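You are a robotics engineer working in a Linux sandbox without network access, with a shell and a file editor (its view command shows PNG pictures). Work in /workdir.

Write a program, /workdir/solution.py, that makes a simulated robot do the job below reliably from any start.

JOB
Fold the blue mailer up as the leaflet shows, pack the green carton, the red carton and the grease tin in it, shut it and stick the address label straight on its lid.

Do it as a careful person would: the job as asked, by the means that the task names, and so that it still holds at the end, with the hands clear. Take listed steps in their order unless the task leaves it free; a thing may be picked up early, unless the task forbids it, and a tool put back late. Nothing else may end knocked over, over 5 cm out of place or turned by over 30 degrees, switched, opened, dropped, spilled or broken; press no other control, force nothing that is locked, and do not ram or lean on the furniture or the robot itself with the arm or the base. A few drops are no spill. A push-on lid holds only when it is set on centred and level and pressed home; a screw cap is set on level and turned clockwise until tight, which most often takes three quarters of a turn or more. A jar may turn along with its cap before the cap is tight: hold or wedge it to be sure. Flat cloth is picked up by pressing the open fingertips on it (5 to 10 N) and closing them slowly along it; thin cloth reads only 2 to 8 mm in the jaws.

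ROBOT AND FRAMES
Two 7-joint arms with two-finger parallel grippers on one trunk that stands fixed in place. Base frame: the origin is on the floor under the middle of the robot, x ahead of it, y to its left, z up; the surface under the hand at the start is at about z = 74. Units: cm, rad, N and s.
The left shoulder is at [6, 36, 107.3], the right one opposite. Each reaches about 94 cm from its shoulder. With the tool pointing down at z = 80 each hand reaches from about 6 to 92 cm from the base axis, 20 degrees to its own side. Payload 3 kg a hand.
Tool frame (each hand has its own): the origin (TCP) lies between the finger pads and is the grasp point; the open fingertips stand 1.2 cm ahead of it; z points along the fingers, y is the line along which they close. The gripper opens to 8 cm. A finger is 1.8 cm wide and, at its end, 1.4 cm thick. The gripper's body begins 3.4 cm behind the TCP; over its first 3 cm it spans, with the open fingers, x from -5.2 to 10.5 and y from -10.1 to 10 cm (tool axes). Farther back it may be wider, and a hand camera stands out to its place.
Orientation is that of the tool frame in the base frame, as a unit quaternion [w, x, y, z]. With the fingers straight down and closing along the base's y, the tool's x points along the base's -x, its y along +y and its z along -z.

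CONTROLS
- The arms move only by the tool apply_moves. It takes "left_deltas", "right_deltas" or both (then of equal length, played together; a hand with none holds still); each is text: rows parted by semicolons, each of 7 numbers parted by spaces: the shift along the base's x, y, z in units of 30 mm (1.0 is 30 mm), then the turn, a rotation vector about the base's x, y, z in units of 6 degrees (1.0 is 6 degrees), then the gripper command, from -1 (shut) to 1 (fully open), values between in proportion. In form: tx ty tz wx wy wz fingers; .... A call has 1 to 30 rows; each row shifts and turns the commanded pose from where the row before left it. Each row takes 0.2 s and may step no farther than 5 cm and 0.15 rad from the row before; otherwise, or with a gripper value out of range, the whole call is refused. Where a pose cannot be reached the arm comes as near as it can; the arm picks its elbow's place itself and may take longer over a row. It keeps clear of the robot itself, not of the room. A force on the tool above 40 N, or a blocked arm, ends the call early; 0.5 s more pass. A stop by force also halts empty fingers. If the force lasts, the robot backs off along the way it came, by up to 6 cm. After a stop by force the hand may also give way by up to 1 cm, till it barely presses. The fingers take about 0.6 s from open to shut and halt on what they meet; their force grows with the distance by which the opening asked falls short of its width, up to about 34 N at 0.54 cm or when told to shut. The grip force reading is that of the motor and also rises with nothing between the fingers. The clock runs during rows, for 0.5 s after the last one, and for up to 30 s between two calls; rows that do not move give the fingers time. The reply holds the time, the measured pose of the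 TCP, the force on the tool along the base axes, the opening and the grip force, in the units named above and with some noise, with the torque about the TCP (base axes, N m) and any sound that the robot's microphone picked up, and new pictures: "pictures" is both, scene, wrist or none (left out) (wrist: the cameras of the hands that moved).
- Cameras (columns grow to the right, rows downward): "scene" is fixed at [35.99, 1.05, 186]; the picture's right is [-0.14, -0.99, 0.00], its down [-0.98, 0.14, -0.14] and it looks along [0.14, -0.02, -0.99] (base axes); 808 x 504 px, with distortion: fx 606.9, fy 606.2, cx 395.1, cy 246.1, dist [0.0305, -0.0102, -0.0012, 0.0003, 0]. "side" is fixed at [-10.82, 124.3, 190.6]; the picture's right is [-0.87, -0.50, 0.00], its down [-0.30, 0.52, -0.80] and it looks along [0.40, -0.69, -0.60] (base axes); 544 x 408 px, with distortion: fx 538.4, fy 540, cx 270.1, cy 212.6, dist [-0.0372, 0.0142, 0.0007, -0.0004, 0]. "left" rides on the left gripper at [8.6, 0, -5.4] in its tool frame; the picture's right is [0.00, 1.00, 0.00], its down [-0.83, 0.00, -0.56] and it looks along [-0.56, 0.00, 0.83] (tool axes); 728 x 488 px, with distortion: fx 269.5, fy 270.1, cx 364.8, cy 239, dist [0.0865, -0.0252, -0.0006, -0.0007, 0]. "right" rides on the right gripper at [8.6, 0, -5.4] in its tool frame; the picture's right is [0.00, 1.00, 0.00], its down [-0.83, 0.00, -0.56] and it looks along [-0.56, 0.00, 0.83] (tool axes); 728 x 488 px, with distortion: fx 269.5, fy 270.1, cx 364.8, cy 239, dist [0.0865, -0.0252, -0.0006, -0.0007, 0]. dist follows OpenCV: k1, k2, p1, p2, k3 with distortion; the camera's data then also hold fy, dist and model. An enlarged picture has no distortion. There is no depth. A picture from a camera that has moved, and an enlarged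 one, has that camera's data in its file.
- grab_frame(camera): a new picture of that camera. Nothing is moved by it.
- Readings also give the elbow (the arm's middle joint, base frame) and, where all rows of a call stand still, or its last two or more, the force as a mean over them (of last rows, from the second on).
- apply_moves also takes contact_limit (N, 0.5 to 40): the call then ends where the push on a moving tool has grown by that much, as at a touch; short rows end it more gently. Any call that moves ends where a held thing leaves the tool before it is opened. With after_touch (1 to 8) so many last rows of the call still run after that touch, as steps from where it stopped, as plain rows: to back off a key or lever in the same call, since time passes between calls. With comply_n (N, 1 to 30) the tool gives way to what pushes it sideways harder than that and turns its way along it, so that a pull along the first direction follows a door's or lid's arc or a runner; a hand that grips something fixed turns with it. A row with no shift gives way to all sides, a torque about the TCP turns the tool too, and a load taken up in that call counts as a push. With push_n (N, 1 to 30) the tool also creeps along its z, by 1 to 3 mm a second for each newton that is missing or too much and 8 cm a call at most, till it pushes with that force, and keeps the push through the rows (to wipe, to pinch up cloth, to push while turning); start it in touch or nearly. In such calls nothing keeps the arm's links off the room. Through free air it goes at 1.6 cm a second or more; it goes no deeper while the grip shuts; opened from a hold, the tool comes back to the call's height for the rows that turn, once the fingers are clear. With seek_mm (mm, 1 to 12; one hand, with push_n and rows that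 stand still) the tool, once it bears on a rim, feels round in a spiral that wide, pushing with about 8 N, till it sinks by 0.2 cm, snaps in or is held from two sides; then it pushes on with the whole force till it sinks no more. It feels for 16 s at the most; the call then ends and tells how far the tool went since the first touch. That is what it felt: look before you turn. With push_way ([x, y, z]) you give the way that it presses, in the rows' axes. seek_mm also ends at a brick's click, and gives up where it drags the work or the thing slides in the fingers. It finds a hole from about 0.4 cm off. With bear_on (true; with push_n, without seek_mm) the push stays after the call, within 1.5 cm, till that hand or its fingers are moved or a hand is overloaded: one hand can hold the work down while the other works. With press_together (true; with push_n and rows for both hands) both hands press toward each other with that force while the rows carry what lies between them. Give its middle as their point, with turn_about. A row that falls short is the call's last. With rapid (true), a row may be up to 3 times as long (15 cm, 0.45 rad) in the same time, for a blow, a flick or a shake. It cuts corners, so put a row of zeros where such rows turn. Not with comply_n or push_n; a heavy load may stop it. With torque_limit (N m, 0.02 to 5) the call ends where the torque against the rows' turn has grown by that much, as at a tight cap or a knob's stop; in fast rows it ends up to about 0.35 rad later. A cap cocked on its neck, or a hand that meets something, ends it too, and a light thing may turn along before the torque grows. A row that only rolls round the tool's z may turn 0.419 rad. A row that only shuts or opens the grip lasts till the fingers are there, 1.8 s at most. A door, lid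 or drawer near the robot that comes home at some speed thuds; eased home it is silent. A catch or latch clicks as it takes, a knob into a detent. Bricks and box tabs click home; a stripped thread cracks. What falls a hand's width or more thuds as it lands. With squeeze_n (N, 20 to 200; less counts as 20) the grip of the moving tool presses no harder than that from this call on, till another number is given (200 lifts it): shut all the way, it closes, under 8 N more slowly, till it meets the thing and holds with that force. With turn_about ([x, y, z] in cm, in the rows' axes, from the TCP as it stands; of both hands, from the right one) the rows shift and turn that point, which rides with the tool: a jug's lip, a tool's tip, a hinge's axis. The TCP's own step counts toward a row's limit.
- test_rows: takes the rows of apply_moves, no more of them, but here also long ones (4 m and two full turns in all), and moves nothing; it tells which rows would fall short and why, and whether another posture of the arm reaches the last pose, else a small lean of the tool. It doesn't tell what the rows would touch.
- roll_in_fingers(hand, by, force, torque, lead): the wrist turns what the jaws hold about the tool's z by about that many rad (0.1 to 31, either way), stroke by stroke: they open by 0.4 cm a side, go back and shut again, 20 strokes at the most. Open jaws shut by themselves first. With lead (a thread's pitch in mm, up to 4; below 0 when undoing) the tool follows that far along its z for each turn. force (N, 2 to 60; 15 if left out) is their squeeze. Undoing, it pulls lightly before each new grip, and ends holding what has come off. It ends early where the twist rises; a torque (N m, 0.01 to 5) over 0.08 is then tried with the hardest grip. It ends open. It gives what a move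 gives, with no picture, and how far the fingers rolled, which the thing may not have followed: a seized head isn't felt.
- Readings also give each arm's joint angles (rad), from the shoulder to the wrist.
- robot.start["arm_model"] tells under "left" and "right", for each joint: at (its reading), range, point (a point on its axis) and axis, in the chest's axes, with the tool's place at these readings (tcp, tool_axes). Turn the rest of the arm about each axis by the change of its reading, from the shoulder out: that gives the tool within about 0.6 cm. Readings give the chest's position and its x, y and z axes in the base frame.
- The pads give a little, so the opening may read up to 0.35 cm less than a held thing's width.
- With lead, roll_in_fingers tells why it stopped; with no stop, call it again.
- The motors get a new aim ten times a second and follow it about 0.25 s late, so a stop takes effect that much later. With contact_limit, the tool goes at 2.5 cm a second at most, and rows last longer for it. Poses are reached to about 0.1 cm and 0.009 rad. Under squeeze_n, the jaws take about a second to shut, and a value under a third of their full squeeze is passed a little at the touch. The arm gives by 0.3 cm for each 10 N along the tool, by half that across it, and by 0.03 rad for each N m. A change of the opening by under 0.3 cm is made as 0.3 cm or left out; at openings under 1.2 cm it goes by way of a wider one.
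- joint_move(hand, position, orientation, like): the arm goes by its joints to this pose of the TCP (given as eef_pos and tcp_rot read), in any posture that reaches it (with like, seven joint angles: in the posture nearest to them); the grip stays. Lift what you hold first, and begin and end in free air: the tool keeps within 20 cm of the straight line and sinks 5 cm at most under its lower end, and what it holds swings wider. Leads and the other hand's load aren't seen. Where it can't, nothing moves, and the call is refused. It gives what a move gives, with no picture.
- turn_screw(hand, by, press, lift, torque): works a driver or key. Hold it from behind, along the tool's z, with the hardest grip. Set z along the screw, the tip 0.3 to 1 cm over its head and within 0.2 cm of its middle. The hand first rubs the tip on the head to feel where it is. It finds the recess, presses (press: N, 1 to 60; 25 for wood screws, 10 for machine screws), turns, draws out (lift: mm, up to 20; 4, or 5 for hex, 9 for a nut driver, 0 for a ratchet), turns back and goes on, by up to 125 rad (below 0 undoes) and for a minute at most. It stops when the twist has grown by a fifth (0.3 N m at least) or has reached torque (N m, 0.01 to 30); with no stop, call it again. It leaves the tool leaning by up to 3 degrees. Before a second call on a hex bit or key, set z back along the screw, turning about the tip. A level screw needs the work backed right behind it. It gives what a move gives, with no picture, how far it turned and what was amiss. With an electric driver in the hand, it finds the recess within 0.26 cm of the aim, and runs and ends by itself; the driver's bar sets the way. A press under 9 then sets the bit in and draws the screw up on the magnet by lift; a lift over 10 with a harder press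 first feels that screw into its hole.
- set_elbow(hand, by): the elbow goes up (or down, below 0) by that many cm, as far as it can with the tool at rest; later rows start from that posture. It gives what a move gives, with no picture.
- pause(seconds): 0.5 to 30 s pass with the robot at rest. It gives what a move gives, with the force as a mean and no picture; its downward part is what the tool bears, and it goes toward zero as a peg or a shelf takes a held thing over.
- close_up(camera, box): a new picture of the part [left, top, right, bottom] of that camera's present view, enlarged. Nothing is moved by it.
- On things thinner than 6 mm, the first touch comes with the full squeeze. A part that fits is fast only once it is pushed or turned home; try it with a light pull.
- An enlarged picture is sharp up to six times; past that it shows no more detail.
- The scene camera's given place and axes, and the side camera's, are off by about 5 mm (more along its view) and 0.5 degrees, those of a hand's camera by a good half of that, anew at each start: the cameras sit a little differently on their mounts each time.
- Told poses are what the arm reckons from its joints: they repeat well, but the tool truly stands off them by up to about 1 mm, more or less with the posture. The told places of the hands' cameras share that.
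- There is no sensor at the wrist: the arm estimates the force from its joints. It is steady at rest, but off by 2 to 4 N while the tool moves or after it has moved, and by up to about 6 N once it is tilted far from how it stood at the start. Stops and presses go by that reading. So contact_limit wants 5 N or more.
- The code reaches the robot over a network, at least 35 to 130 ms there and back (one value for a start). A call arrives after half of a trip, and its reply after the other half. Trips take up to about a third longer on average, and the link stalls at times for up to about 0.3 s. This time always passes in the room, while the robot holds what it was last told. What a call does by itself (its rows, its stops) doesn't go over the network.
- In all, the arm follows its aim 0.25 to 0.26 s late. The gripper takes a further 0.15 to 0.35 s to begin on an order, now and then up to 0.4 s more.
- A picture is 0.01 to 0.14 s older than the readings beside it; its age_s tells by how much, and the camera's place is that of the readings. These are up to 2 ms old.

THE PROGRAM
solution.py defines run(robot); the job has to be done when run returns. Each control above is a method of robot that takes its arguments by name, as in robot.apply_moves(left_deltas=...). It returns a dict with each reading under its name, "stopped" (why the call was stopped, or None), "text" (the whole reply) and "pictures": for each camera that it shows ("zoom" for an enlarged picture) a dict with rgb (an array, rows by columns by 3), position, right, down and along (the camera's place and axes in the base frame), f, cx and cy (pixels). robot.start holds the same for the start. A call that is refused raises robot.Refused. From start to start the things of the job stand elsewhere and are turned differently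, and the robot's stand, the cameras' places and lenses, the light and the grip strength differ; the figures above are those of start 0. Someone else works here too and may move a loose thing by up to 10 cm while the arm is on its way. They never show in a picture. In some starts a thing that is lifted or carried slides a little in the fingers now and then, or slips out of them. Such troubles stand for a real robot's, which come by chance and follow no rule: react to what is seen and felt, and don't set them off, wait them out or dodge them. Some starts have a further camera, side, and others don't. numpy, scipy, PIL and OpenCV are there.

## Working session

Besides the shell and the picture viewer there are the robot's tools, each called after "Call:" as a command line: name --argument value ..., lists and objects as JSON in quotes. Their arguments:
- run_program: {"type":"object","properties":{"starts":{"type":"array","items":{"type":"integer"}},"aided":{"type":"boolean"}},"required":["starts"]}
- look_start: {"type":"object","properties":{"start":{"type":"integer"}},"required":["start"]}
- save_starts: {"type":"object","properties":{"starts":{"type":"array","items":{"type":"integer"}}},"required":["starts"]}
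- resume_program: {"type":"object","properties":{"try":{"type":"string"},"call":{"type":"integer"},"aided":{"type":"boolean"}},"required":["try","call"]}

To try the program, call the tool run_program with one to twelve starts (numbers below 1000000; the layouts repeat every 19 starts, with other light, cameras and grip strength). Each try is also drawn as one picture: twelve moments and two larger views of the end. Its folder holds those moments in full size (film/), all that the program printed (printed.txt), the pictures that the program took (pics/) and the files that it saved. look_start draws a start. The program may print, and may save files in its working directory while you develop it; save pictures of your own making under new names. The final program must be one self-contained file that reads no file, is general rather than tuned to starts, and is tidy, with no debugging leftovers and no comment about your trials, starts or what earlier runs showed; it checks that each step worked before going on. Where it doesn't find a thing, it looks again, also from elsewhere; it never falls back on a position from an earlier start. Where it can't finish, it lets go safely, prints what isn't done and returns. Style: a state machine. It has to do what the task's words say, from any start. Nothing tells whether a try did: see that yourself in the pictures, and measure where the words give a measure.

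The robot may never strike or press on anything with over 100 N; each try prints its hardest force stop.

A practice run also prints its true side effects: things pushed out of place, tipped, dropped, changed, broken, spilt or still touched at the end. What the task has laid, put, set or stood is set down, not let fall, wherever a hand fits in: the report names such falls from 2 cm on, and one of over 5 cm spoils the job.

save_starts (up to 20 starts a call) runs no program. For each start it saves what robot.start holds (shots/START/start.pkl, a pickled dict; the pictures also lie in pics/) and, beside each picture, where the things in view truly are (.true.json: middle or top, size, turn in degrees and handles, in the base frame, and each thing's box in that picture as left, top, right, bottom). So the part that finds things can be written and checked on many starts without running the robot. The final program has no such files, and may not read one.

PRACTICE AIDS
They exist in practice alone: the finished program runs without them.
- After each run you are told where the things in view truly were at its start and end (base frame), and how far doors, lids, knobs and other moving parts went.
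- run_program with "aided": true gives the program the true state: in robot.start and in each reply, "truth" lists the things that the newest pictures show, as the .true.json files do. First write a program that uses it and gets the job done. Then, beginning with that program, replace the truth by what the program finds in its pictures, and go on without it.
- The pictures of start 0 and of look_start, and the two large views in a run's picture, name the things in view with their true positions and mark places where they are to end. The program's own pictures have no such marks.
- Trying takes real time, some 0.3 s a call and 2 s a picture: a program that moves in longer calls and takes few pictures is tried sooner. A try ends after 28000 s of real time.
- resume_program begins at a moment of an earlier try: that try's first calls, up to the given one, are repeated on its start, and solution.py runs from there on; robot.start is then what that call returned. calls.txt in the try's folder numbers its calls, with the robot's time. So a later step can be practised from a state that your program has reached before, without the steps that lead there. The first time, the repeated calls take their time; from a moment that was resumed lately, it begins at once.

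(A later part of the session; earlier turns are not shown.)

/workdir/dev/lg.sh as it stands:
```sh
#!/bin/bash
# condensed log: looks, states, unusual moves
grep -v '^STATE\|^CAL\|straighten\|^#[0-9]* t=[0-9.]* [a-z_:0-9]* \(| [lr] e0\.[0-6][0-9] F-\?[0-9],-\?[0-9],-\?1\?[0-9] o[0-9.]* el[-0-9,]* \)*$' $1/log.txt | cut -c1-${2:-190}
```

Call:
run_program --starts '[19,21,26,25,27,30,20,35]' --aided true

```text
start 19: the program ran to its end; ended at 783 s after 396 calls; force stops 0; side effects: none; picture: runs/110_start19/film.png
truly, at the start (base frame, cm): blue mailer middle [46.0, 2.7, 74.1], turned -73.0 degrees; green carton middle [63.1, 35.1, 75.6], turned -100.0 degrees; blue mailer inside top [46.3, 2.9, 74.3], turned -73.0 degrees; red carton middle [55.4, 36.4, 75.6], turned -100.0 degrees; grease tin middle [47.9, 37.7, 75.6], turned -100.0 degrees; address label middle [48.1, -36.6, 81.5], turned -85.0 degrees; order board middle [55.2, 36.4, 74.4], turned -100.0 degrees; orange towel middle [64.8, 56.0, 75.9], its own corners [[61.8, 51.2, 74.3], [56.2, 59.6, 74.3], [59.7, 60.9, 78.0], [77.1, 47.5, 74.3]], 36% lying open; blue mailer left lid wing middle [59.8, 18.9, 74.1], turned to 0.0 degrees (shut 90.0, open 0.0); blue mailer right back ear middle [58.1, -6.1, 74.1], turned to 0.0 degrees (shut 90.0, open 0.0); blue mailer right inner wall middle [52.2, -17.1, 74.1], turned to 0.0 degrees (shut 90.0, open 0.0); blue mailer right wall top middle [51.0, -13.6, 74.1], turned to 0.0 degrees (shut 90.0, open 0.0); blue mailer right outer wall middle [49.9, -10.0, 74.1], turned to -0.0 degrees (shut 90.0, open 0.0); blue mailer left back ear middle [50.9, 16.9, 74.1], turned to 0.0 degrees (shut 90.0, open 0.0); blue mailer right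 lid wing middle [66.5, -2.7, 74.1], turned to 0.0 degrees (shut 90.0, open 0.0); blue mailer left inner wall middle [39.8, 22.6, 74.1], turned to 0.0 degrees (shut 90.0, open 0.0)
truly, at the end (base frame, cm): blue mailer middle [56.2, 0.2, 74.1], turned -90.0 degrees; green carton middle [56.8, -2.7, 75.1], turned 0.0 degrees; blue mailer inside top [56.6, 0.2, 74.3], turned -90.0 degrees; red carton middle [56.9, 3.3, 75.1], turned 1.0 degrees; grease tin middle [56.0, 0.2, 76.7], turned 81.0 degrees; address label middle [56.4, -1.7, 81.0], turned -89.0 degrees; label feeder middle [52.4, -36.2, 77.7], turned -85.0 degrees; order board middle [55.2, 36.4, 74.4], turned -100.0 degrees; orange towel middle [64.8, 56.0, 75.9], its own corners [[61.8, 51.2, 74.3], [56.2, 59.6, 74.3], [59.7, 60.9, 78.0], [77.1, 47.5, 74.3]], 36% lying open; teal swim shirt middle [68.7, -57.9, 77.2], its own corners (two of the hem, then the upper outer ends) [[76.6, -57.5, 74.1], [69.4, -58.3, 74.1], [63.8, -48.1, 74.1], [74.2, -65.6, 74.1]], the middle of its top edge [60.3, -55.7, 74.5], 21% lying open; blue mailer left wall top middle [56.1, 9.7, 81.1], turned to 80.6 degrees (shut 90.0, open 0.0); blue mailer right wall top middle [56.3, -9.3, 81.1], turned to 81.8 degrees (shut 90.0, open 0.0); blue mailer left outer wall middle [56.1, 10.0, 77.6], turned to 89.7 degrees (shut 90.0, open 0.0); blue mailer left back ear middle [59.2, 9.7, 77.4], turned to 89.5 degrees (shut 90.0, open 0.0); blue mailer right outer wall middle [56.3, -9.7, 77.6], turned to 89.7 degrees (shut 90.0, open 0.0); blue mailer left inner wall middle [56.2, 9.3, 77.8], turned to 98.7 degrees (shut 90.0, open 0.0)
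truly, parts that move: blue mailer left lid wing turns from 90 (shut) to 0 (open) degrees: 0 at the start, 0 to 158.2 on the way, 92.9 at the end; blue mailer right back ear turns from 90 (shut) to 0 (open) degrees: 0 at the start, -1.2 to 145 on the way, 89.5 at the end; blue mailer right inner wall turns from 90 (shut) to 0 (open) degrees: 0 at the start, -0.1 to 111.4 on the way, 97.6 at the end; blue mailer right wall top turns from 90 (shut) to 0 (open) degrees: 0 at the start, 0 to 98.2 on the way, 81.8 at the end; blue mailer right outer wall turns from 90 (shut) to 0 (open) degrees: -0 at the start, -0 to 90.4 on the way, 89.7 at the end; blue mailer left back ear turns from 90 (shut) to 0 (open) degrees: 0 at the start, -2.9 to 138.9 on the way, 89.5 at the end; blue mailer right lid wing turns from 90 (shut) to 0 (open) degrees: 0 at the start, 0 to 158.1 on the way, 92.6 at the end; blue mailer left inner wall turns from 90 (shut) to 0 (open) degrees: 0 at the start, 0 to 113.2 on the way, 98.7 at the end

start 21: the program ran to its end; ended at 758 s after 394 calls; force stops 1, the hardest at 40 N; side effects: none; picture: runs/110_start21/film.png
truly, at the start (base frame, cm): blue mailer middle [50.7, -6.4, 74.1], turned -97.0 degrees; green carton middle [51.4, 27.6, 75.6], turned 86.0 degrees; blue mailer inside top [51.1, -6.5, 74.3], turned -97.0 degrees; red carton middle [59.2, 26.9, 75.6], turned 86.0 degrees; grease tin middle [66.8, 26.3, 75.6], turned 86.0 degrees; address label middle [62.2, -43.7, 81.5], turned -81.0 degrees; order board middle [59.4, 26.9, 74.4], turned 86.0 degrees; blue mailer right back ear middle [58.3, -19.4, 74.1], turned to 0.0 degrees (shut 90.0, open 0.0); blue mailer back wall middle [59.8, -7.5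, 74.1], turned to -0.0 degrees (shut 90.0, open 0.0); blue mailer right lid wing middle [67.4, -19.7, 74.1], turned to 0.0 degrees (shut 90.0, open 0.0); blue mailer right outer wall middle [49.2, -19.6, 74.1], turned to -0.0 degrees (shut 90.0, open 0.0); blue mailer lid middle [68.7, -8.5, 74.1], turned to -0.0 degrees (shut 90.0, open 0.0); orange towel middle [74.8, 46.0, 75.9], its own corners [[71.8, 41.2, 74.3], [66.2, 49.6, 74.3], [69.7, 50.9, 78.0], [87.1, 37.5, 74.3]], 36% lying open; blue mailer right wall top middle [48.8, -23.4, 74.1], turned to 0.0 degrees (shut 90.0, open 0.0); blue mailer left inner wall middle [53.1, 14.2, 74.1], turned to 0.0 degrees (shut 90.0, open 0.0); blue mailer right inner wall middle [48.3, -27.1, 74.1], turned to 0.0 degrees (shut 90.0, open 0.0)
truly, at the end (base frame, cm): blue mailer middle [56.6, -2.0, 74.1], turned -88.0 degrees; green carton middle [57.5, -4.8, 75.1], turned -178.0 degrees; blue mailer inside top [57.0, -2.0, 74.3], turned -88.0 degrees; red carton middle [57.4, 1.0, 75.1], turned -179.0 degrees; grease tin middle [56.4, -2.0, 76.7], turned -92.0 degrees; address label middle [56.7, -4.0, 81.0], turned -89.0 degrees; label feeder middle [66.4, -43.0, 77.7], turned -81.0 degrees; order board middle [59.4, 26.9, 74.4], turned 86.0 degrees; orange towel middle [74.8, 46.0, 75.9], its own corners [[71.8, 41.2, 74.3], [66.2, 49.6, 74.3], [69.7, 50.9, 78.0], [87.1, 37.5, 74.3]], 36% lying open; blue mailer right wall top middle [56.8, -11.5, 81.1], turned to 83.3 degrees (shut 90.0, open 0.0); blue mailer right outer wall middle [56.8, -11.8, 77.6], turned to 89.6 degrees (shut 90.0, open 0.0); blue mailer right lid wing middle [57.0, -10.6, 78.3], turned to 92.5 degrees (shut 90.0, open 0.0); blue mailer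 right inner wall middle [56.8, -11.1, 77.7], turned to 96.1 degrees (shut 90.0, open 0.0); blue mailer left wall top middle [56.3, 7.5, 81.1], turned to 81.6 degrees (shut 90.0, open 0.0); blue mailer right back ear middle [59.9, -11.4, 77.4], turned to 89.5 degrees (shut 90.0, open 0.0); blue mailer right front ear middle [53.7, -11.6, 77.5], turned to 89.5 degrees (shut 90.0, open 0.0)
truly, parts that move: blue mailer right back ear turns from 90 (shut) to 0 (open) degrees: 0 at the start, -1.2 to 145.5 on the way, 89.5 at the end; blue mailer back wall turns from 90 (shut) to 0 (open) degrees: -0 at the start, -0.1 to 91.1 on the way, 90.9 at the end; blue mailer right lid wing turns from 90 (shut) to 0 (open) degrees: 0 at the start, 0 to 159.2 on the way, 92.5 at the end; blue mailer right outer wall turns from 90 (shut) to 0 (open) degrees: -0 at the start, -0 to 90.3 on the way, 89.6 at the end; blue mailer lid turns from 90 (shut) to 0 (open) degrees: -0 at the start, -2.2 to 91.5 on the way, 91.5 at the end; blue mailer right wall top turns from 90 (shut) to 0 (open) degrees: 0 at the start, 0 to 98 on the way, 83.3 at the end; blue mailer left inner wall turns from 90 (shut) to 0 (open) degrees: 0 at the start, 0 to 110.2 on the way, 97.8 at the end; blue mailer right inner wall turns from 90 (shut) to 0 (open) degrees: 0 at the start, 0 to 108.5 on the way, 96.1 at the end
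front_wall: stopped in row 30 (left hand): the force on the tool passed its limit at 40 N (the readings are from after the stop); the commanded pose is now the measured one

start 26: the program ran to its end; ended at 742 s after 385 calls; force stops 0; side effects: none; picture: runs/110_start26/film.png
truly, at the start (base frame, cm): blue mailer middle [51.0, 11.7, 74.1], turned -63.0 degrees; green carton middle [58.7, 44.0, 75.6], turned 79.0 degrees; blue mailer inside top [51.3, 11.9, 74.3], turned -63.0 degrees; red carton middle [66.3, 42.6, 75.6], turned 79.0 degrees; grease tin middle [73.8, 41.2, 75.6], turned 79.0 degrees; address label middle [49.0, -30.3, 81.5], turned -67.0 degrees; blue mailer right front ear middle [48.3, -3.1, 74.1], turned to -0.0 degrees (shut 90.0, open 0.0); blue mailer right wall top middle [58.6, -3.6, 74.1], turned to 0.0 degrees (shut 90.0, open 0.0); blue mailer right outer wall middle [56.9, -0.2, 74.1], turned to -0.0 degrees (shut 90.0, open 0.0); blue mailer right inner wall middle [60.3, -6.9, 74.1], turned to 0.0 degrees (shut 90.0, open 0.0); blue mailer right back ear middle [64.4, 4.9, 74.1], turned to 0.0 degrees (shut 90.0, open 0.0); blue mailer front wall middle [42.9, 7.6, 74.1], turned to 0.0 degrees (shut 90.0, open 0.0); label feeder middle [52.9, -28.7, 77.7], turned -67.0 degrees; blue mailer back wall middle [59.1, 15.8, 74.1], turned to -0.0 degrees (shut 90.0, open 0.0); blue mailer right lid wing middle [72.1, 9.7, 74.1], turned to 0.0 degrees (shut 90.0, open 0.0); blue mailer left back ear middle [53.6, 26.4, 74.1], turned to 0.0 degrees (shut 90.0, open 0.0)
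truly, at the end (base frame, cm): blue mailer middle [56.8, 0.4, 74.1], turned -89.0 degrees; green carton middle [57.3, -2.6, 75.1], turned -179.0 degrees; red carton middle [57.4, 3.5, 75.1], turned -179.0 degrees; grease tin middle [56.6, 0.3, 76.7], turned -100.0 degrees; address label middle [57.0, -1.5, 81.0], turned -88.0 degrees; label feeder middle [52.9, -28.7, 77.7], turned -67.0 degrees; order board middle [66.5, 42.5, 74.4], turned 79.0 degrees; teal swim shirt middle [73.7, -52.9, 77.2], its own corners (two of the hem, then the upper outer ends) [[81.6, -52.4, 74.1], [74.4, -53.3, 74.1], [68.8, -43.1, 74.1], [79.2, -60.6, 74.1]], the middle of its top edge [65.3, -50.7, 74.5], 21% lying open; blue mailer left wall top middle [56.6, 10.0, 81.1], turned to 86.2 degrees (shut 90.0, open 0.0); blue mailer right wall top middle [57.0, -9.1, 81.1], turned to 88.9 degrees (shut 90.0, open 0.0); orange towel middle [69.7, 61.0, 75.9], its own corners [[66.8, 56.2, 74.3], [61.1, 64.6, 74.3], [64.7, 65.9, 78.0], [82.1, 52.6, 74.3]], 36% lying open; blue mailer left outer wall middle [56.6, 10.3, 77.6], turned to 89.6 degrees (shut 90.0, open 0.0); blue mailer left back ear middle [59.7, 10.0, 77.4], turned to 89.5 degrees (shut 90.0, open 0.0); blue mailer left inner wall middle [56.7, 9.6, 77.7], turned to 93.2 degrees (shut 90.0, open 0.0); blue mailer left lid wing middle [56.8, 8.9, 78.3], turned to 94.2 degrees (shut 90.0, open 0.0); blue mailer left front ear middle [53.5, 9.9, 77.5], turned to 89.5 degrees (shut 90.0, open 0.0)
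truly, parts that move: blue mailer right front ear turns from 90 (shut) to 0 (open) degrees: -0 at the start, -21.4 to 134.4 on the way, 89.5 at the end; blue mailer right wall top turns from 90 (shut) to 0 (open) degrees: 0 at the start, 0 to 98.7 on the way, 88.9 at the end; blue mailer right outer wall turns from 90 (shut) to 0 (open) degrees: -0 at the start, -0 to 90.3 on the way, 89.6 at the end; blue mailer right inner wall turns from 90 (shut) to 0 (open) degrees: 0 at the start, 0 to 102.1 on the way, 90.5 at the end; blue mailer right back ear turns from 90 (shut) to 0 (open) degrees: 0 at the start, -1.2 to 144.3 on the way, 89.5 at the end; blue mailer front wall turns from 90 (shut) to 0 (open) degrees: 0 at the start, 0 to 144.3 on the way, 89.4 at the end; blue mailer back wall turns from 90 (shut) to 0 (open) degrees: -0 at the start, -0 to 91.1 on the way, 90.9 at the end; blue mailer right lid wing turns from 90 (shut) to 0 (open) degrees: 0 at the start, 0 to 159 on the way, 90.2 at the end

start 25: the program ran to its end; ended at 748 s after 389 calls; force stops 0; side effects: none; picture: runs/110_start25/film.png
truly, at the start (base frame, cm): blue mailer middle [56.3, 16.5, 74.1], turned -111.0 degrees; green carton middle [83.4, 45.8, 75.6], turned -93.0 degrees; blue mailer inside top [56.7, 16.4, 74.3], turned -111.0 degrees; red carton middle [75.6, 46.2, 75.6], turned -93.0 degrees; grease tin middle [68.0, 46.6, 75.6], turned -93.0 degrees; address label middle [63.2, -23.8, 81.5], turned -121.0 degrees; blue mailer left front ear middle [52.3, 30.9, 74.1], turned to -0.0 degrees (shut 90.0, open 0.0); blue mailer right inner wall middle [48.9, -2.9, 74.1], turned to 0.0 degrees (shut 90.0, open 0.0); blue mailer right wall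 top middle [50.2, 0.6, 74.1], turned to 0.0 degrees (shut 90.0, open 0.0); blue mailer left inner wall middle [63.8, 35.9, 74.1], turned to 0.0 degrees (shut 90.0, open 0.0); blue mailer right outer wall middle [51.6, 4.1, 74.1], turned to -0.0 degrees (shut 90.0, open 0.0); blue mailer left wall top middle [62.5, 32.4, 74.1], turned to 0.0 degrees (shut 90.0, open 0.0); blue mailer left outer wall middle [61.1, 28.9, 74.1], turned to -0.0 degrees (shut 90.0, open 0.0); blue mailer right back ear middle [60.4, 2.1, 74.1], turned to 0.0 degrees (shut 90.0, open 0.0); blue mailer front wall middle [47.9, 19.8, 74.1], turned to 0.0 degrees (shut 90.0, open 0.0); blue mailer right front ear middle [43.7, 8.5, 74.1], turned to -0.0 degrees (shut 90.0, open 0.0)
truly, at the end (base frame, cm): blue mailer middle [56.7, 0.3, 74.1], turned -87.0 degrees; green carton middle [57.6, -2.7, 75.1], turned 3.0 degrees; blue mailer inside top [57.1, 0.3, 74.3], turned -87.0 degrees; red carton middle [57.3, 3.3, 75.1], turned 4.0 degrees; grease tin middle [56.4, 0.3, 76.7], turned 90.0 degrees; address label middle [57.0, -1.7, 81.0], turned -86.0 degrees; label feeder middle [66.9, -26.1, 77.7], turned -121.0 degrees; order board middle [75.4, 46.2, 74.4], turned -93.0 degrees; blue mailer left wall top middle [56.1, 9.8, 81.1], turned to 83.8 degrees (shut 90.0, open 0.0); blue mailer right wall top middle [57.2, -9.2, 81.1], turned to 80.6 degrees (shut 90.0, open 0.0); blue mailer left outer wall middle [56.1, 10.1, 77.6], turned to 89.6 degrees (shut 90.0, open 0.0); teal swim shirt middle [83.7, -47.9, 77.2], its own corners (two of the hem, then the upper outer ends) [[91.6, -47.5, 74.1], [84.4, -48.3, 74.1], [78.8, -38.1, 74.1], [89.2, -55.6, 74.1]], the middle of its top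 edge [75.3, -45.7, 74.5], 21% lying open; blue mailer left back ear middle [59.2, 10.0, 77.4], turned to 89.5 degrees (shut 90.0, open 0.0); blue mailer left inner wall middle [56.1, 9.4, 77.7], turned to 95.6 degrees (shut 90.0, open 0.0); blue mailer right outer wall middle [57.2, -9.6, 77.6], turned to 89.7 degrees (shut 90.0, open 0.0); blue mailer left lid wing middle [56.4, 8.8, 78.3], turned to 94.5 degrees (shut 90.0, open 0.0)
truly, parts that move: blue mailer left front ear turns from 90 (shut) to 0 (open) degrees: -0 at the start, -24.3 to 132.5 on the way, 89.5 at the end; blue mailer right inner wall turns from 90 (shut) to 0 (open) degrees: 0 at the start, 0 to 112 on the way, 98.8 at the end; blue mailer right wall top turns from 90 (shut) to 0 (open) degrees: 0 at the start, 0 to 98.3 on the way, 80.6 at the end; blue mailer left inner wall turns from 90 (shut) to 0 (open) degrees: 0 at the start, 0 to 103.9 on the way, 95.6 at the end; blue mailer right outer wall turns from 90 (shut) to 0 (open) degrees: -0 at the start, -0 to 90.3 on the way, 89.7 at the end; blue mailer left wall top turns from 90 (shut) to 0 (open) degrees: 0 at the start, -0.5 to 97.4 on the way, 83.8 at the end; blue mailer left outer wall turns from 90 (shut) to 0 (open) degrees: -0 at the start, -0 to 90.4 on the way, 89.6 at the end; blue mailer right back ear turns from 90 (shut) to 0 (open) degrees: 0 at the start, -1.2 to 146.1 on the way, 89.5 at the end
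back_wall: the mailer has slipped out of the left hand

start 27: the program ran to its end; ended at 1180 s after 567 calls; force stops 4, the hardest at 54 N; side effects: none; picture: runs/110_start27/film.png
truly, at the start (base frame, cm): blue mailer middle [56.4, 8.1, 74.1], turned -94.0 degrees; green carton middle [58.7, 38.4, 75.6], turned -177.0 degrees; blue mailer inside top [56.8, 8.0, 74.3], turned -94.0 degrees; red carton middle [58.3, 46.2, 75.6], turned -177.0 degrees; grease tin middle [57.9, 53.8, 75.6], turned -177.0 degrees; address label middle [64.0, -29.9, 81.5], turned -85.0 degrees; blue mailer right front ear middle [46.6, -3.2, 74.1], turned to -0.0 degrees (shut 90.0, open 0.0); blue mailer right outer wall middle [55.5, -5.2, 74.1], turned to -0.0 degrees (shut 90.0, open 0.0); blue mailer right wall top middle [55.2, -9.0, 74.1], turned to 0.0 degrees (shut 90.0, open 0.0); blue mailer right inner wall middle [54.9, -12.7, 74.1], turned to 0.0 degrees (shut 90.0, open 0.0); blue mailer front wall middle [47.4, 8.7, 74.1], turned to 0.0 degrees (shut 90.0, open 0.0); order board middle [58.3, 46.4, 74.4], turned -177.0 degrees; blue mailer right back ear middle [64.5, -4.6, 74.1], turned to 0.0 degrees (shut 90.0, open 0.0); blue mailer left inner wall middle [58.0, 28.8, 74.1], turned to 0.0 degrees (shut 90.0, open 0.0); blue mailer left front ear middle [48.4, 20.7, 74.1], turned to -0.0 degrees (shut 90.0, open 0.0); blue mailer left wall top middle [57.7, 25.1, 74.1], turned to 0.0 degrees (shut 90.0, open 0.0)
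truly, at the end (base frame, cm): blue mailer middle [59.0, 3.4, 74.1], turned -95.0 degrees; green carton middle [58.7, 38.4, 75.6], turned -177.0 degrees; blue mailer inside top [59.4, 3.3, 74.3], turned -95.0 degrees; red carton middle [58.3, 46.2, 75.6], turned -177.0 degrees; grease tin middle [57.9, 53.8, 75.6], turned -177.0 degrees; address label middle [64.0, -29.9, 81.5], turned -85.0 degrees; label feeder middle [68.3, -29.5, 77.7], turned -85.0 degrees; blue mailer left lid wing middle [67.4, 13.9, 86.4], turned to -0.3 degrees (shut 90.0, open 0.0); blue mailer left inner wall middle [60.5, 19.8, 79.7], turned to 78.7 degrees (shut 90.0, open 0.0); order board middle [58.3, 46.4, 74.4], turned -177.0 degrees; blue mailer left wall top middle [60.5, 20.1, 76.3], turned to 3.9 degrees (shut 90.0, open 0.0); blue mailer right lid wing middle [65.3, -8.5, 86.4], turned to 1.5 degrees (shut 90.0, open 0.0); blue mailer left front ear middle [55.9, 13.8, 77.9], turned to 75.1 degrees (shut 90.0, open 0.0); blue mailer tuck flap middle [67.1, 2.6, 94.9], turned to 0.6 degrees (shut 90.0, open 0.0); blue mailer left outer wall middle [60.2, 16.5, 75.1], turned to 16.7 degrees (shut 90.0, open 0.0); blue mailer left back ear middle [63.8, 13.3, 77.8], turned to 71.3 degrees (shut 90.0, open 0.0)
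truly, parts that move: blue mailer right front ear turns from 90 (shut) to 0 (open) degrees: -0 at the start, -20 to -0 on the way, -7.9 at the end; blue mailer right outer wall turns from 90 (shut) to 0 (open) degrees: -0 at the start, -0 to 0.9 on the way, 0 at the end; blue mailer right wall top turns from 90 (shut) to 0 (open) degrees: 0 at the start, 0 to 0.2 on the way, 0.1 at the end; blue mailer right inner wall turns from 90 (shut) to 0 (open) degrees: 0 at the start, 0 to 0.1 on the way, 0 at the end; blue mailer front wall turns from 90 (shut) to 0 (open) degrees: 0 at the start, 0 to 143.7 on the way, 77.1 at the end; blue mailer right back ear turns from 90 (shut) to 0 (open) degrees: 0 at the start, -1.2 to 0.9 on the way, -0.6 at the end; blue mailer left inner wall turns from 90 (shut) to 0 (open) degrees: 0 at the start, 0 to 133.5 on the way, 78.7 at the end; blue mailer left front ear turns from 90 (shut) to 0 (open) degrees: -0 at the start, -20 to 131.2 on the way, 75.1 at the end
side_wall: stopped in row 16 (left hand): the force on the tool passed its limit at 54 N (the readings are from after the stop); the commanded pose is now the measured one
side_wall: stopped in row 15 (left hand): the force on the tool passed its limit at 40 N (the readings are from after the stop); the commanded pose is now the measured one
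side_wall: stopped in row 15 (left hand): the force on the tool passed its limit at 46 N (the readings are from after the stop); the commanded pose is now the measured one
side_wall: stopped in row 15 (left hand): the force on the tool passed its limit at 40 N (the readings are from after the stop); the commanded pose is now the measured one
Not done: fold the mailer, pack the green carton, pack the red carton, pack the grease tin, shut the lid, stick the label

start 30: the program ran to its end; ended at 741 s after 386 calls; force stops 0; side effects: none; picture: runs/110_start30/film.png
truly, at the start (base frame, cm): blue mailer middle [38.0, 4.2, 74.1], turned -73.0 degrees; green carton middle [48.3, 34.0, 75.6], turned -94.0 degrees; blue mailer inside top [38.4, 4.3, 74.3], turned -73.0 degrees; red carton middle [40.5, 34.6, 75.6], turned -94.0 degrees; grease tin middle [32.9, 35.2, 75.6], turned -94.0 degrees; address label middle [47.3, -32.6, 81.5], turned -116.0 degrees; blue mailer right back ear middle [50.2, -4.6, 74.1], turned to 0.0 degrees (shut 90.0, open 0.0); blue mailer right outer wall middle [42.0, -8.5, 74.1], turned to -0.0 degrees (shut 90.0, open 0.0); blue mailer right wall top middle [43.1, -12.2, 74.1], turned to 0.0 degrees (shut 90.0, open 0.0); blue mailer right inner wall middle [44.2, -15.7, 74.1], turned to 0.0 degrees (shut 90.0, open 0.0); blue mailer right lid wing middle [58.6, -1.2, 74.1], turned to 0.0 degrees (shut 90.0, open 0.0); blue mailer back wall middle [46.7, 6.9, 74.1], turned to -0.0 degrees (shut 90.0, open 0.0); blue mailer right front ear middle [33.0, -10.0, 74.1], turned to -0.0 degrees (shut 90.0, open 0.0); blue mailer lid middle [55.3, 9.5, 74.1], turned to -0.0 degrees (shut 90.0, open 0.0);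 blue mailer front wall middle [29.4, 1.5, 74.1], turned to 0.0 degrees (shut 90.0, open 0.0); order board middle [40.3, 34.6, 74.4], turned -94.0 degrees
truly, at the end (base frame, cm): blue mailer middle [56.3, 0.2, 74.1], turned -88.0 degrees; green carton middle [57.1, -2.7, 75.1], turned 1.0 degrees; blue mailer inside top [56.7, 0.2, 74.3], turned -88.0 degrees; red carton middle [57.0, 3.3, 75.1], turned 2.0 degrees; grease tin middle [56.3, 0.3, 76.7], turned 88.0 degrees; address label middle [56.4, -1.9, 81.0], turned -89.0 degrees; label feeder middle [51.2, -34.5, 77.7], turned -116.0 degrees; orange towel middle [59.8, 56.0, 75.9], its own corners [[56.8, 51.2, 74.3], [51.2, 59.6, 74.3], [54.7, 60.9, 78.0], [72.1, 47.5, 74.3]], 36% lying open; teal swim shirt middle [63.7, -57.9, 77.2], its own corners (two of the hem, then the upper outer ends) [[71.6, -57.5, 74.1], [64.4, -58.3, 74.1], [58.8, -48.1, 74.1], [69.2, -65.6, 74.1]], the middle of its top edge [55.3, -55.7, 74.5], 21% lying open; order board middle [40.3, 34.6, 74.4], turned -94.0 degrees; blue mailer left wall top middle [56.0, 9.7, 81.1], turned to 83.4 degrees (shut 90.0, open 0.0); blue mailer right wall top middle [56.5, -9.3, 81.1], turned to 83.9 degrees (shut 90.0, open 0.0); blue mailer left outer wall middle [56.0, 10.1, 77.6], turned to 89.6 degrees (shut 90.0, open 0.0); blue mailer left back ear middle [59.1, 9.8, 77.4], turned to 89.5 degrees (shut 90.0, open 0.0); blue mailer right outer wall middle [56.5, -9.6, 77.6], turned to 89.6 degrees (shut 90.0, open 0.0); blue mailer left inner wall middle [56.0, 9.4, 77.7], turned to 96.0 degrees (shut 90.0, open 0.0)
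truly, parts that move: blue mailer right back ear turns from 90 (shut) to 0 (open) degrees: 0 at the start, -1.2 to 145.1 on the way, 89.5 at the end; blue mailer right outer wall turns from 90 (shut) to 0 (open) degrees: -0 at the start, -0 to 90.3 on the way, 89.6 at the end; blue mailer right wall top turns from 90 (shut) to 0 (open) degrees: 0 at the start, 0 to 99.3 on the way, 83.9 at the end; blue mailer right inner wall turns from 90 (shut) to 0 (open) degrees: 0 at the start, 0 to 109.2 on the way, 95.5 at the end; blue mailer right lid wing turns from 90 (shut) to 0 (open) degrees: 0 at the start, 0 to 159 on the way, 92.1 at the end; blue mailer back wall turns from 90 (shut) to 0 (open) degrees: -0 at the start, -0.1 to 91.1 on the way, 90.9 at the end; blue mailer right front ear turns from 90 (shut) to 0 (open) degrees: -0 at the start, -27.9 to 133.5 on the way, 89.5 at the end; blue mailer lid turns from 90 (shut) to 0 (open) degrees: -0 at the start, -1.7 to 91.5 on the way, 91.5 at the end

start 20: the program ran to its end; ended at 739 s after 383 calls; force stops 0; side effects: none; picture: runs/110_start20/film.png
truly, at the start (base frame, cm): blue mailer middle [43.3, -1.0, 74.1], turned -92.0 degrees; green carton middle [49.1, 29.9, 75.6], turned -87.0 degrees; blue mailer inside top [43.7, -1.0, 74.3], turned -92.0 degrees; red carton middle [41.3, 29.6, 75.6], turned -87.0 degrees; grease tin middle [33.7, 29.2, 75.6], turned -87.0 degrees; address label middle [39.4, -39.8, 81.5], turned -73.0 degrees; blue mailer left inner wall middle [44.2, 19.8, 74.1], turned to 0.0 degrees (shut 90.0, open 0.0); order board middle [41.1, 29.6, 74.4], turned -87.0 degrees; blue mailer left wall top middle [44.0, 16.0, 74.1], turned to 0.0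 degrees (shut 90.0, open 0.0); blue mailer left outer wall middle [43.9, 12.3, 74.1], turned to -0.0 degrees (shut 90.0, open 0.0); blue mailer left back ear middle [52.8, 10.6, 74.1], turned to 0.0 degrees (shut 90.0, open 0.0); blue mailer left lid wing middle [61.8, 9.5, 74.1], turned to 0.0 degrees (shut 90.0, open 0.0); blue mailer right lid wing middle [60.9, -13.0, 74.1], turned to 0.0 degrees (shut 90.0, open 0.0); blue mailer left front ear middle [34.9, 11.3, 74.1], turned to -0.0 degrees (shut 90.0, open 0.0); blue mailer right back ear middle [51.8, -13.4, 74.1], turned to 0.0 degrees (shut 90.0, open 0.0); blue mailer lid middle [61.3, -1.8, 74.1], turned to -0.0 degrees (shut 90.0, open 0.0)
truly, at the end (base frame, cm): blue mailer middle [55.4, 0.2, 74.1], turned -93.0 degrees; green carton middle [56.0, -2.9, 75.1], turned -4.0 degrees; blue mailer inside top [55.8, 0.1, 74.3], turned -93.0 degrees; red carton middle [56.3, 3.0, 75.1], turned -3.0 degrees; grease tin middle [55.3, 0.2, 76.7], turned 86.0 degrees; address label middle [55.6, -2.0, 81.0], turned -93.0 degrees; label feeder middle [43.5, -38.6, 77.7], turned -73.0 degrees; orange towel middle [59.7, 51.0, 75.9], its own corners [[56.8, 46.2, 74.3], [51.1, 54.6, 74.3], [54.7, 55.9, 78.0], [72.1, 42.6, 74.3]], 36% lying open; order board middle [41.1, 29.6, 74.4], turned -87.0 degrees; blue mailer left wall top middle [55.9, 9.7, 81.1], turned to 81.2 degrees (shut 90.0, open 0.0); blue mailer right wall top middle [54.9, -9.3, 81.1], turned to 81.7 degrees (shut 90.0, open 0.0); teal swim shirt middle [63.7, -62.9, 77.2], its own corners (two of the hem, then the upper outer ends) [[71.6, -62.4, 74.1], [64.4, -63.3, 74.1], [58.8, -53.1, 74.1], [69.2, -70.6, 74.1]], the middle of its top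 edge [55.3, -60.7, 74.5], 21% lying open; blue mailer left outer wall middle [55.9, 10.0, 77.6], turned to 89.7 degrees (shut 90.0, open 0.0); blue mailer right outer wall middle [54.9, -9.7, 77.6], turned to 89.7 degrees (shut 90.0, open 0.0); blue mailer left inner wall middle [55.9, 9.3, 77.8], turned to 98.1 degrees (shut 90.0, open 0.0); blue mailer left lid wing middle [56.0, 8.7, 78.3], turned to 92.9 degrees (shut 90.0, open 0.0)
truly, parts that move: blue mailer left inner wall turns from 90 (shut) to 0 (open) degrees: 0 at the start, 0 to 110 on the way, 98.1 at the end; blue mailer left wall top turns from 90 (shut) to 0 (open) degrees: 0 at the start, -0.6 to 94.2 on the way, 81.2 at the end; blue mailer left outer wall turns from 90 (shut) to 0 (open) degrees: -0 at the start, -0 to 90.4 on the way, 89.7 at the end; blue mailer left back ear turns from 90 (shut) to 0 (open) degrees: 0 at the start, -2.9 to 141.5 on the way, 89.5 at the end; blue mailer left lid wing turns from 90 (shut) to 0 (open) degrees: 0 at the start, 0 to 158.7 on the way, 92.9 at the end; blue mailer right lid wing turns from 90 (shut) to 0 (open) degrees: 0 at the start, 0 to 159.1 on the way, 92.1 at the end; blue mailer left front ear turns from 90 (shut) to 0 (open) degrees: -0 at the start, -27.9 to 132.9 on the way, 89.5 at the end; blue mailer right back ear turns from 90 (shut) to 0 (open) degrees: 0 at the start, -1.2 to 143.8 on the way, 89.5 at the end

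start 35: the program ran to its end; ended at 727 s after 386 calls; force stops 0; side effects: none; picture: runs/110_start35/film.png
truly, at the start (base frame, cm): blue mailer middle [47.3, 5.5, 74.1], turned -108.0 degrees; green carton middle [65.5, 34.0, 75.6], turned -110.0 degrees; blue mailer inside top [47.7, 5.4, 74.3], turned -108.0 degrees; red carton middle [58.2, 36.7, 75.6], turned -110.0 degrees; grease tin middle [51.1, 39.3, 75.6], turned -110.0 degrees; address label middle [53.1, -34.6, 81.5], turned -90.0 degrees; order board middle [58.0, 36.8, 74.4], turned -110.0 degrees; blue mailer lid middle [64.5, -0.1, 74.1], turned to -0.0 degrees (shut 90.0, open 0.0); blue mailer right lid wing middle [61.0, -10.8, 74.1], turned to 0.0 degrees (shut 90.0, open 0.0); blue mailer left inner wall middle [53.8, 25.3, 74.1], turned to 0.0 degrees (shut 90.0, open 0.0); blue mailer back wall middle [56.0, 2.7, 74.1], turned to -0.0 degrees (shut 90.0, open 0.0); blue mailer right back ear middle [52.1, -8.7, 74.1], turned to 0.0 degrees (shut 90.0, open 0.0); blue mailer tuck flap middle [72.6, -2.7, 74.1], turned to -0.0 degrees (shut 90.0, open 0.0); orange towel middle [69.8, 56.0, 75.9], its own corners [[66.8, 51.2, 74.3], [61.2, 59.6, 74.3], [64.7, 60.9, 78.0], [82.1, 47.5, 74.3]], 36% lying open; blue mailer left wall top middle [52.6, 21.8, 74.1], turned to 0.0 degrees (shut 90.0, open 0.0); blue mailer left lid wing middle [67.9, 10.6, 74.1], turned to 0.0 degrees (shut 90.0, open 0.0)
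truly, at the end (base frame, cm): blue mailer middle [57.4, 0.1, 74.1], turned -92.0 degrees; green carton middle [57.9, -2.8, 75.1], turned 178.0 degrees; blue mailer inside top [57.8, 0.1, 74.3], turned -92.0 degrees; red carton middle [58.2, 3.0, 75.1], turned 178.0 degrees; grease tin middle [57.5, 0.1, 76.7], turned 68.0 degrees; address label middle [57.6, -1.9, 81.0], turned -91.0 degrees; label feeder middle [57.4, -34.6, 77.7], turned -90.0 degrees; order board middle [58.0, 36.8, 74.4], turned -110.0 degrees; orange towel middle [69.8, 56.0, 75.9], its own corners [[66.8, 51.2, 74.3], [61.2, 59.6, 74.3], [64.7, 60.9, 78.0], [82.1, 47.5, 74.3]], 36% lying open; blue mailer left wall top middle [57.7, 9.6, 81.1], turned to 83.3 degrees (shut 90.0, open 0.0); blue mailer right wall top middle [57.2, -9.4, 81.1], turned to 82.2 degrees (shut 90.0, open 0.0); teal swim shirt middle [73.7, -57.9, 77.2], its own corners (two of the hem, then the upper outer ends) [[81.6, -57.5, 74.1], [74.4, -58.3, 74.1], [68.8, -48.1, 74.1], [79.2, -65.6, 74.1]], the middle of its top edge [65.3, -55.7, 74.5], 21% lying open; blue mailer left outer wall middle [57.7, 10.0, 77.6], turned to 89.6 degrees (shut 90.0, open 0.0); blue mailer right outer wall middle [57.1, -9.7, 77.6], turned to 89.6 degrees (shut 90.0, open 0.0); blue mailer left inner wall middle [57.6, 9.2, 77.7], turned to 96.1 degrees (shut 90.0, open 0.0); blue mailer left front ear middle [54.5, 9.7, 77.5], turned to 89.5 degrees (shut 90.0, open 0.0)
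truly, parts that move: blue mailer lid turns from 90 (shut) to 0 (open) degrees: -0 at the start, -2.4 to 91.5 on the way, 91.5 at the end; blue mailer right lid wing turns from 90 (shut) to 0 (open) degrees: 0 at the start, 0 to 158.7 on the way, 92.5 at the end; blue mailer left inner wall turns from 90 (shut) to 0 (open) degrees: 0 at the start, 0 to 108.3 on the way, 96.1 at the end; blue mailer back wall turns from 90 (shut) to 0 (open) degrees: -0 at the start, -0 to 91.1 on the way, 90.9 at the end; blue mailer right back ear turns from 90 (shut) to 0 (open) degrees: 0 at the start, -1.2 to 145.1 on the way, 89.5 at the end; blue mailer tuck flap turns from 90 (shut) to 0 (open) degrees: -0 at the start, -0 to 118.8 on the way, 88.1 at the end; blue mailer left wall top turns from 90 (shut) to 0 (open) degrees: 0 at the start, -0.5 to 97.5 on the way, 83.3 at the end; blue mailer left lid wing turns from 90 (shut) to 0 (open) degrees: 0 at the start, 0 to 159.5 on the way, 94.2 at the end
```

```bash
cd /workdir; dev/lg.sh runs/110_start27 170 | sed -n '/== side_wall/,$p' | head -70
```

```text
== side_wall call 74
      LOOK approach:1289<take_front_wall:1307<side_wall:1462 [50.32, 2.96, -90.23] d=0.03 s=0.81 ERR=0.11 | 
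      LOOK side_wall:1464 [59.99, 2.98, -90.43] d=0.08 s=0.75 ERR=0.12 B=73(73) | 
      LOOK fold_ears:1504<side_wall:1468 [60.02, 3.03, -90.51] d=0.07 s=0.70 ERR=0.08 B=66(66) LB=81 LF=76(76) | 
#105 t=262 lock_side:1531 | l e1.03 F-2,4,1 o4.54 el28,24 stopped in row 1 (left hand): the held thing left the tool; the commanded pose is now the measu
#106 t=264 lock_side:1531 | l e0.83 F0,3,0 o3.64 el28,24 stopped in row 5 (left hand): the held thing left the tool; the commanded pose is now the measu
      LOOK stand_back:1282<side_wall:1484 [58.23, 3.44, -94.69] d=2.56 s=0.79 ERR=0.19 Lo=49(51) Lt=58(40) Li=49(72) LF=89(81) LB=100(82) F=83 B=78 lid=1 | 
== side_wall call 118
      LOOK approach:1289<take_front_wall:1307<side_wall:1462 [58.23, 3.46, -94.73] d=0.03 s=0.67 ERR=0.14 | LF=81
      LOOK side_wall:1464 [60.04, 3.09, -90.5] d=0.10 s=0.64 ERR=0.13 B=74(74) | LF=80
#131 t=305 side_wall:1475 | l e0.91 F-4,10,18 o6.97 el24,23 
#135 t=319 lock_side:1528 | l e3.04 F0,1,5 o5.43 el24,20 stopped in row 16 (left hand): the force on the tool passed its limit at 54 N (the readings are
TROUBLE stopped in row 16 (left hand): the force on the tool passed its limit at 54 N (the readings are from after the stop); the commanded pose is now the measured one
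== recover call 135
      LOOK stand_back:1282<recover:1811 [58.51, 0.82, -98.94] d=4.21 s=0.77 ERR=0.12 Lo=49(51) Lt=56(36) Li=47(72) LF=87(80) LB=99 F=82 B=79 lid=5 | 
== side_wall call 143
      LOOK approach:1289<take_front_wall:1307<side_wall:1462 [58.49, 0.83, -99.02] d=0.03 s=0.63 ERR=0.17 | LF=80
      LOOK side_wall:1464 [59.96, 2.97, -90.37] d=0.05 s=0.72 ERR=0.13 B=75(75) | LF=79
#156 t=351 side_wall:1475 | l e0.93 F-4,11,20 o7.03 el22,18 
#160 t=364 lock_side:1528 | l e2.76 F-2,4,3 o6.69 el22,16 stopped in row 15 (left hand): the force on the tool passed its limit at 40 N (the readings are
TROUBLE stopped in row 15 (left hand): the force on the tool passed its limit at 40 N (the readings are from after the stop); the commanded pose is now the measured one
== recover call 160
      LOOK stand_back:1282<recover:1811 [58.65, 0.63, -97.07] d=3.86 s=0.81 ERR=0.17 Lo=49(51) Lt=55(32) Li=47(72) LF=85 LB=99 F=81 B=79 lid=6 | 
== side_wall call 169
      LOOK approach:1289<take_front_wall:1307<side_wall:1462 [58.69, 0.69, -97.17] d=0.10 s=0.76 ERR=0.10 | LF=79
      LOOK side_wall:1464 [59.99, 3.08, -90.34] d=0.14 s=0.73 ERR=0.11 B=75(75) | LF=78
#182 t=400 side_wall:1475 | l e0.91 F-5,11,19 o7.03 el26,26 
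#186 t=414 lock_side:1528 | l e3.03 F0,3,3 o6.72 el25,24 stopped in row 15 (left hand): the force on the tool passed its limit at 46 N (the readings are
TROUBLE stopped in row 15 (left hand): the force on the tool passed its limit at 46 N (the readings are from after the stop); the commanded pose is now the measured one
== recover call 186
      LOOK stand_back:1282<recover:1811 [59.0, 0.4, -95.71] d=3.80 s=0.78 ERR=0.17 Lo=49(50) Lt=54(32) Li=47(72) LF=82 LB=99 F=80 B=80 lid=6 | 
== side_wall call 194
      LOOK approach:1289<take_front_wall:1307<side_wall:1462 [59.05, 0.42, -95.8] d=0.07 s=0.77 ERR=0.09 | 
      LOOK side_wall:1464 [59.99, 2.87, -90.19] d=0.15 s=0.68 ERR=0.18 B=75(75) | 
#211 t=459 lock_side:1528 | l e2.58 F1,2,1 o6.16 el24,19 stopped in row 15 (left hand): the force on the tool passed its limit at 40 N (the readings are
TROUBLE stopped in row 15 (left hand): the force on the tool passed its limit at 40 N (the readings are from after the stop); the commanded pose is now the measured one
== recover call 211
      LOOK stand_back:1282<recover:1811 [59.13, 1.03, -95.12] d=2.89 s=0.74 ERR=0.11 Lo=48(50) Lt=35(0) Li=40(74) LF=87(80) LB=99 F=83 B=79 lid=6 | 
== side_wall call 219
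      LOOK approach:1289<take_front_wall:1307<side_wall:1462 [59.12, 1.06, -95.14] d=0.04 s=0.63 ERR=0.14 | LF=80
#227 t=484 carry:1339 | r e0.14 F-1,-1,-1 o0.28 el16,-12 stopped in row 11 (right hand): the force on the tool changed by as much as was asked; the comm
      LOOK side_wall:1464 [59.99, 3.05, -90.13] d=0.18 s=0.74 ERR=0.09 B=75(76) | LF=79
      LOOK stand_back:1282<side_wall:1484 [58.86, 3.77, -95.49] d=2.27 s=0.80 ERR=0.11 Lo=21(23) Lt=34(4) Li=49(77) LF=78(76) LB=84(83) F=78 B=79 lid=6 | 
== side_wall call 249
      LOOK approach:1289<take_front_wall:1307<side_wall:1462 [58.84, 3.81, -95.52] d=0.05 s=0.73 ERR=0.12 | 
      LOOK side_wall:1464 [59.88, 2.98, -90.09] d=0.16 s=0.70 ERR=0.13 B=75(75) | 
      LOOK fold_ears:1504<side_wall:1468 [59.88, 2.98, -90.08] d=0.01 s=0.70 ERR=0.14 B=75(75) LB=83 LF=77(76) | 
#276 t=589 lock_side:1537 | l e0.15 F2,3,2 o0.00 el22,15 stopped in row 8 (left hand): the held thing left the tool; the commanded pose is now the measu
      LOOK stand_back:1282<side_wall:1484 [59.0, 3.51, -95.41] d=1.96 s=0.83 ERR=0.04 Lo=16(18) Lt=31(4) Li=53(79) LF=78(76) LB=83(82) F=78 B=80 lid=6 | 
== side_wall call 285
      LOOK approach:1289<take_front_wall:1307<side_wall:1462 [58.98, 3.54, -95.42] d=0.04 s=0.74 ERR=0.10 | 
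      LOOK side_wall:1464 [59.92, 2.87, -90.54] d=0.21 s=0.69 ERR=0.12 B=75(75) | 
      LOOK fold_ears:1504<side_wall:1468 [59.92, 2.86, -90.53] d=0.01 s=0.69 ERR=0.12 B=75(75) LB=82 LF=77(76) | 
      LOOK stand_back:1282<side_wall:1484 [59.25, 2.89, -94.44] d=1.36 s=0.80 ERR=0.11 Lo=16(17) Lt=31(4) Li=53(79) LF=77(75) LB=100 F=78 B=80 lid=6 | 
== side_wall call 320
      LOOK approach:1289<take_front_wall:1307<side_wall:1462 [59.22, 2.93, -94.44] d=0.05 s=0.69 ERR=0.13 | 
      LOOK side_wall:1464 [59.95, 2.96, -90.33] d=0.17 s=0.66 ERR=0.12 B=75(75) | 
      LOOK fold_ears:1504<side_wall:1468 [59.95, 2.95, -90.33] d=0.00 s=0.66 ERR=0.12 B=75(75) LB=100 LF=76(75) | 
      LOOK stand_back:1282<side_wall:1484 [58.87, 3.29, -95.55] d=2.04 s=0.81 ERR=0.10 Lo=16(17) Lt=30(4) Li=53(79) LF=77(75) LB=99(73) F=77 B=80 lid=5 | 
== side_wall call 356
      LOOK approach:1289<take_front_wall:1307<side_wall:1462 [58.85, 3.33, -95.57] d=0.05 s=0.71 ERR=0.12 | 
      LOOK side_wall:1464 [59.93, 3.11, -90.46] d=0.16 s=0.68 ERR=0.09 B=75(75) | 
      LOOK fold_ears:1504<side_wall:1468 [59.94, 3.1, -90.49] d=0.02 s=0.70 ERR=0.09 B=75(75) LB=69 LF=76(75) | 
      LOOK stand_back:1282<side_wall:1484 [58.95, 3.33, -95.31] d=1.85 s=0.80 ERR=0.10 Lo=16(17) Lt=30(4) Li=53(79) LF=77(75) LB=100(72) F=77 B=80 lid=5 | 
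== side_wall call 390
      LOOK approach:1289<take_front_wall:1307<side_wall:1462 [58.92, 3.36, -95.34] d=0.05 s=0.71 ERR=0.10 | 
      LOOK side_wall:1464 [59.92, 3.11, -90.38] d=0.14 s=0.68 ERR=0.07 B=75(75) | 
      LOOK fold_ears:1504<side_wall:1468 [59.91, 3.09, -90.38] d=0.01 s=0.71 ERR=0.08 B=75(75) LB=79 LF=76(75) | 
      LOOK stand_back:1282<side_wall:1484 [59.01, 3.42, -95.12] d=1.79 s=0.80 ERR=0.16 Lo=16(17) Lt=30(4) Li=53(79) LF=77(75) LB=100(72) F=77 B=80 lid=5 | 
== side_wall call 426
```

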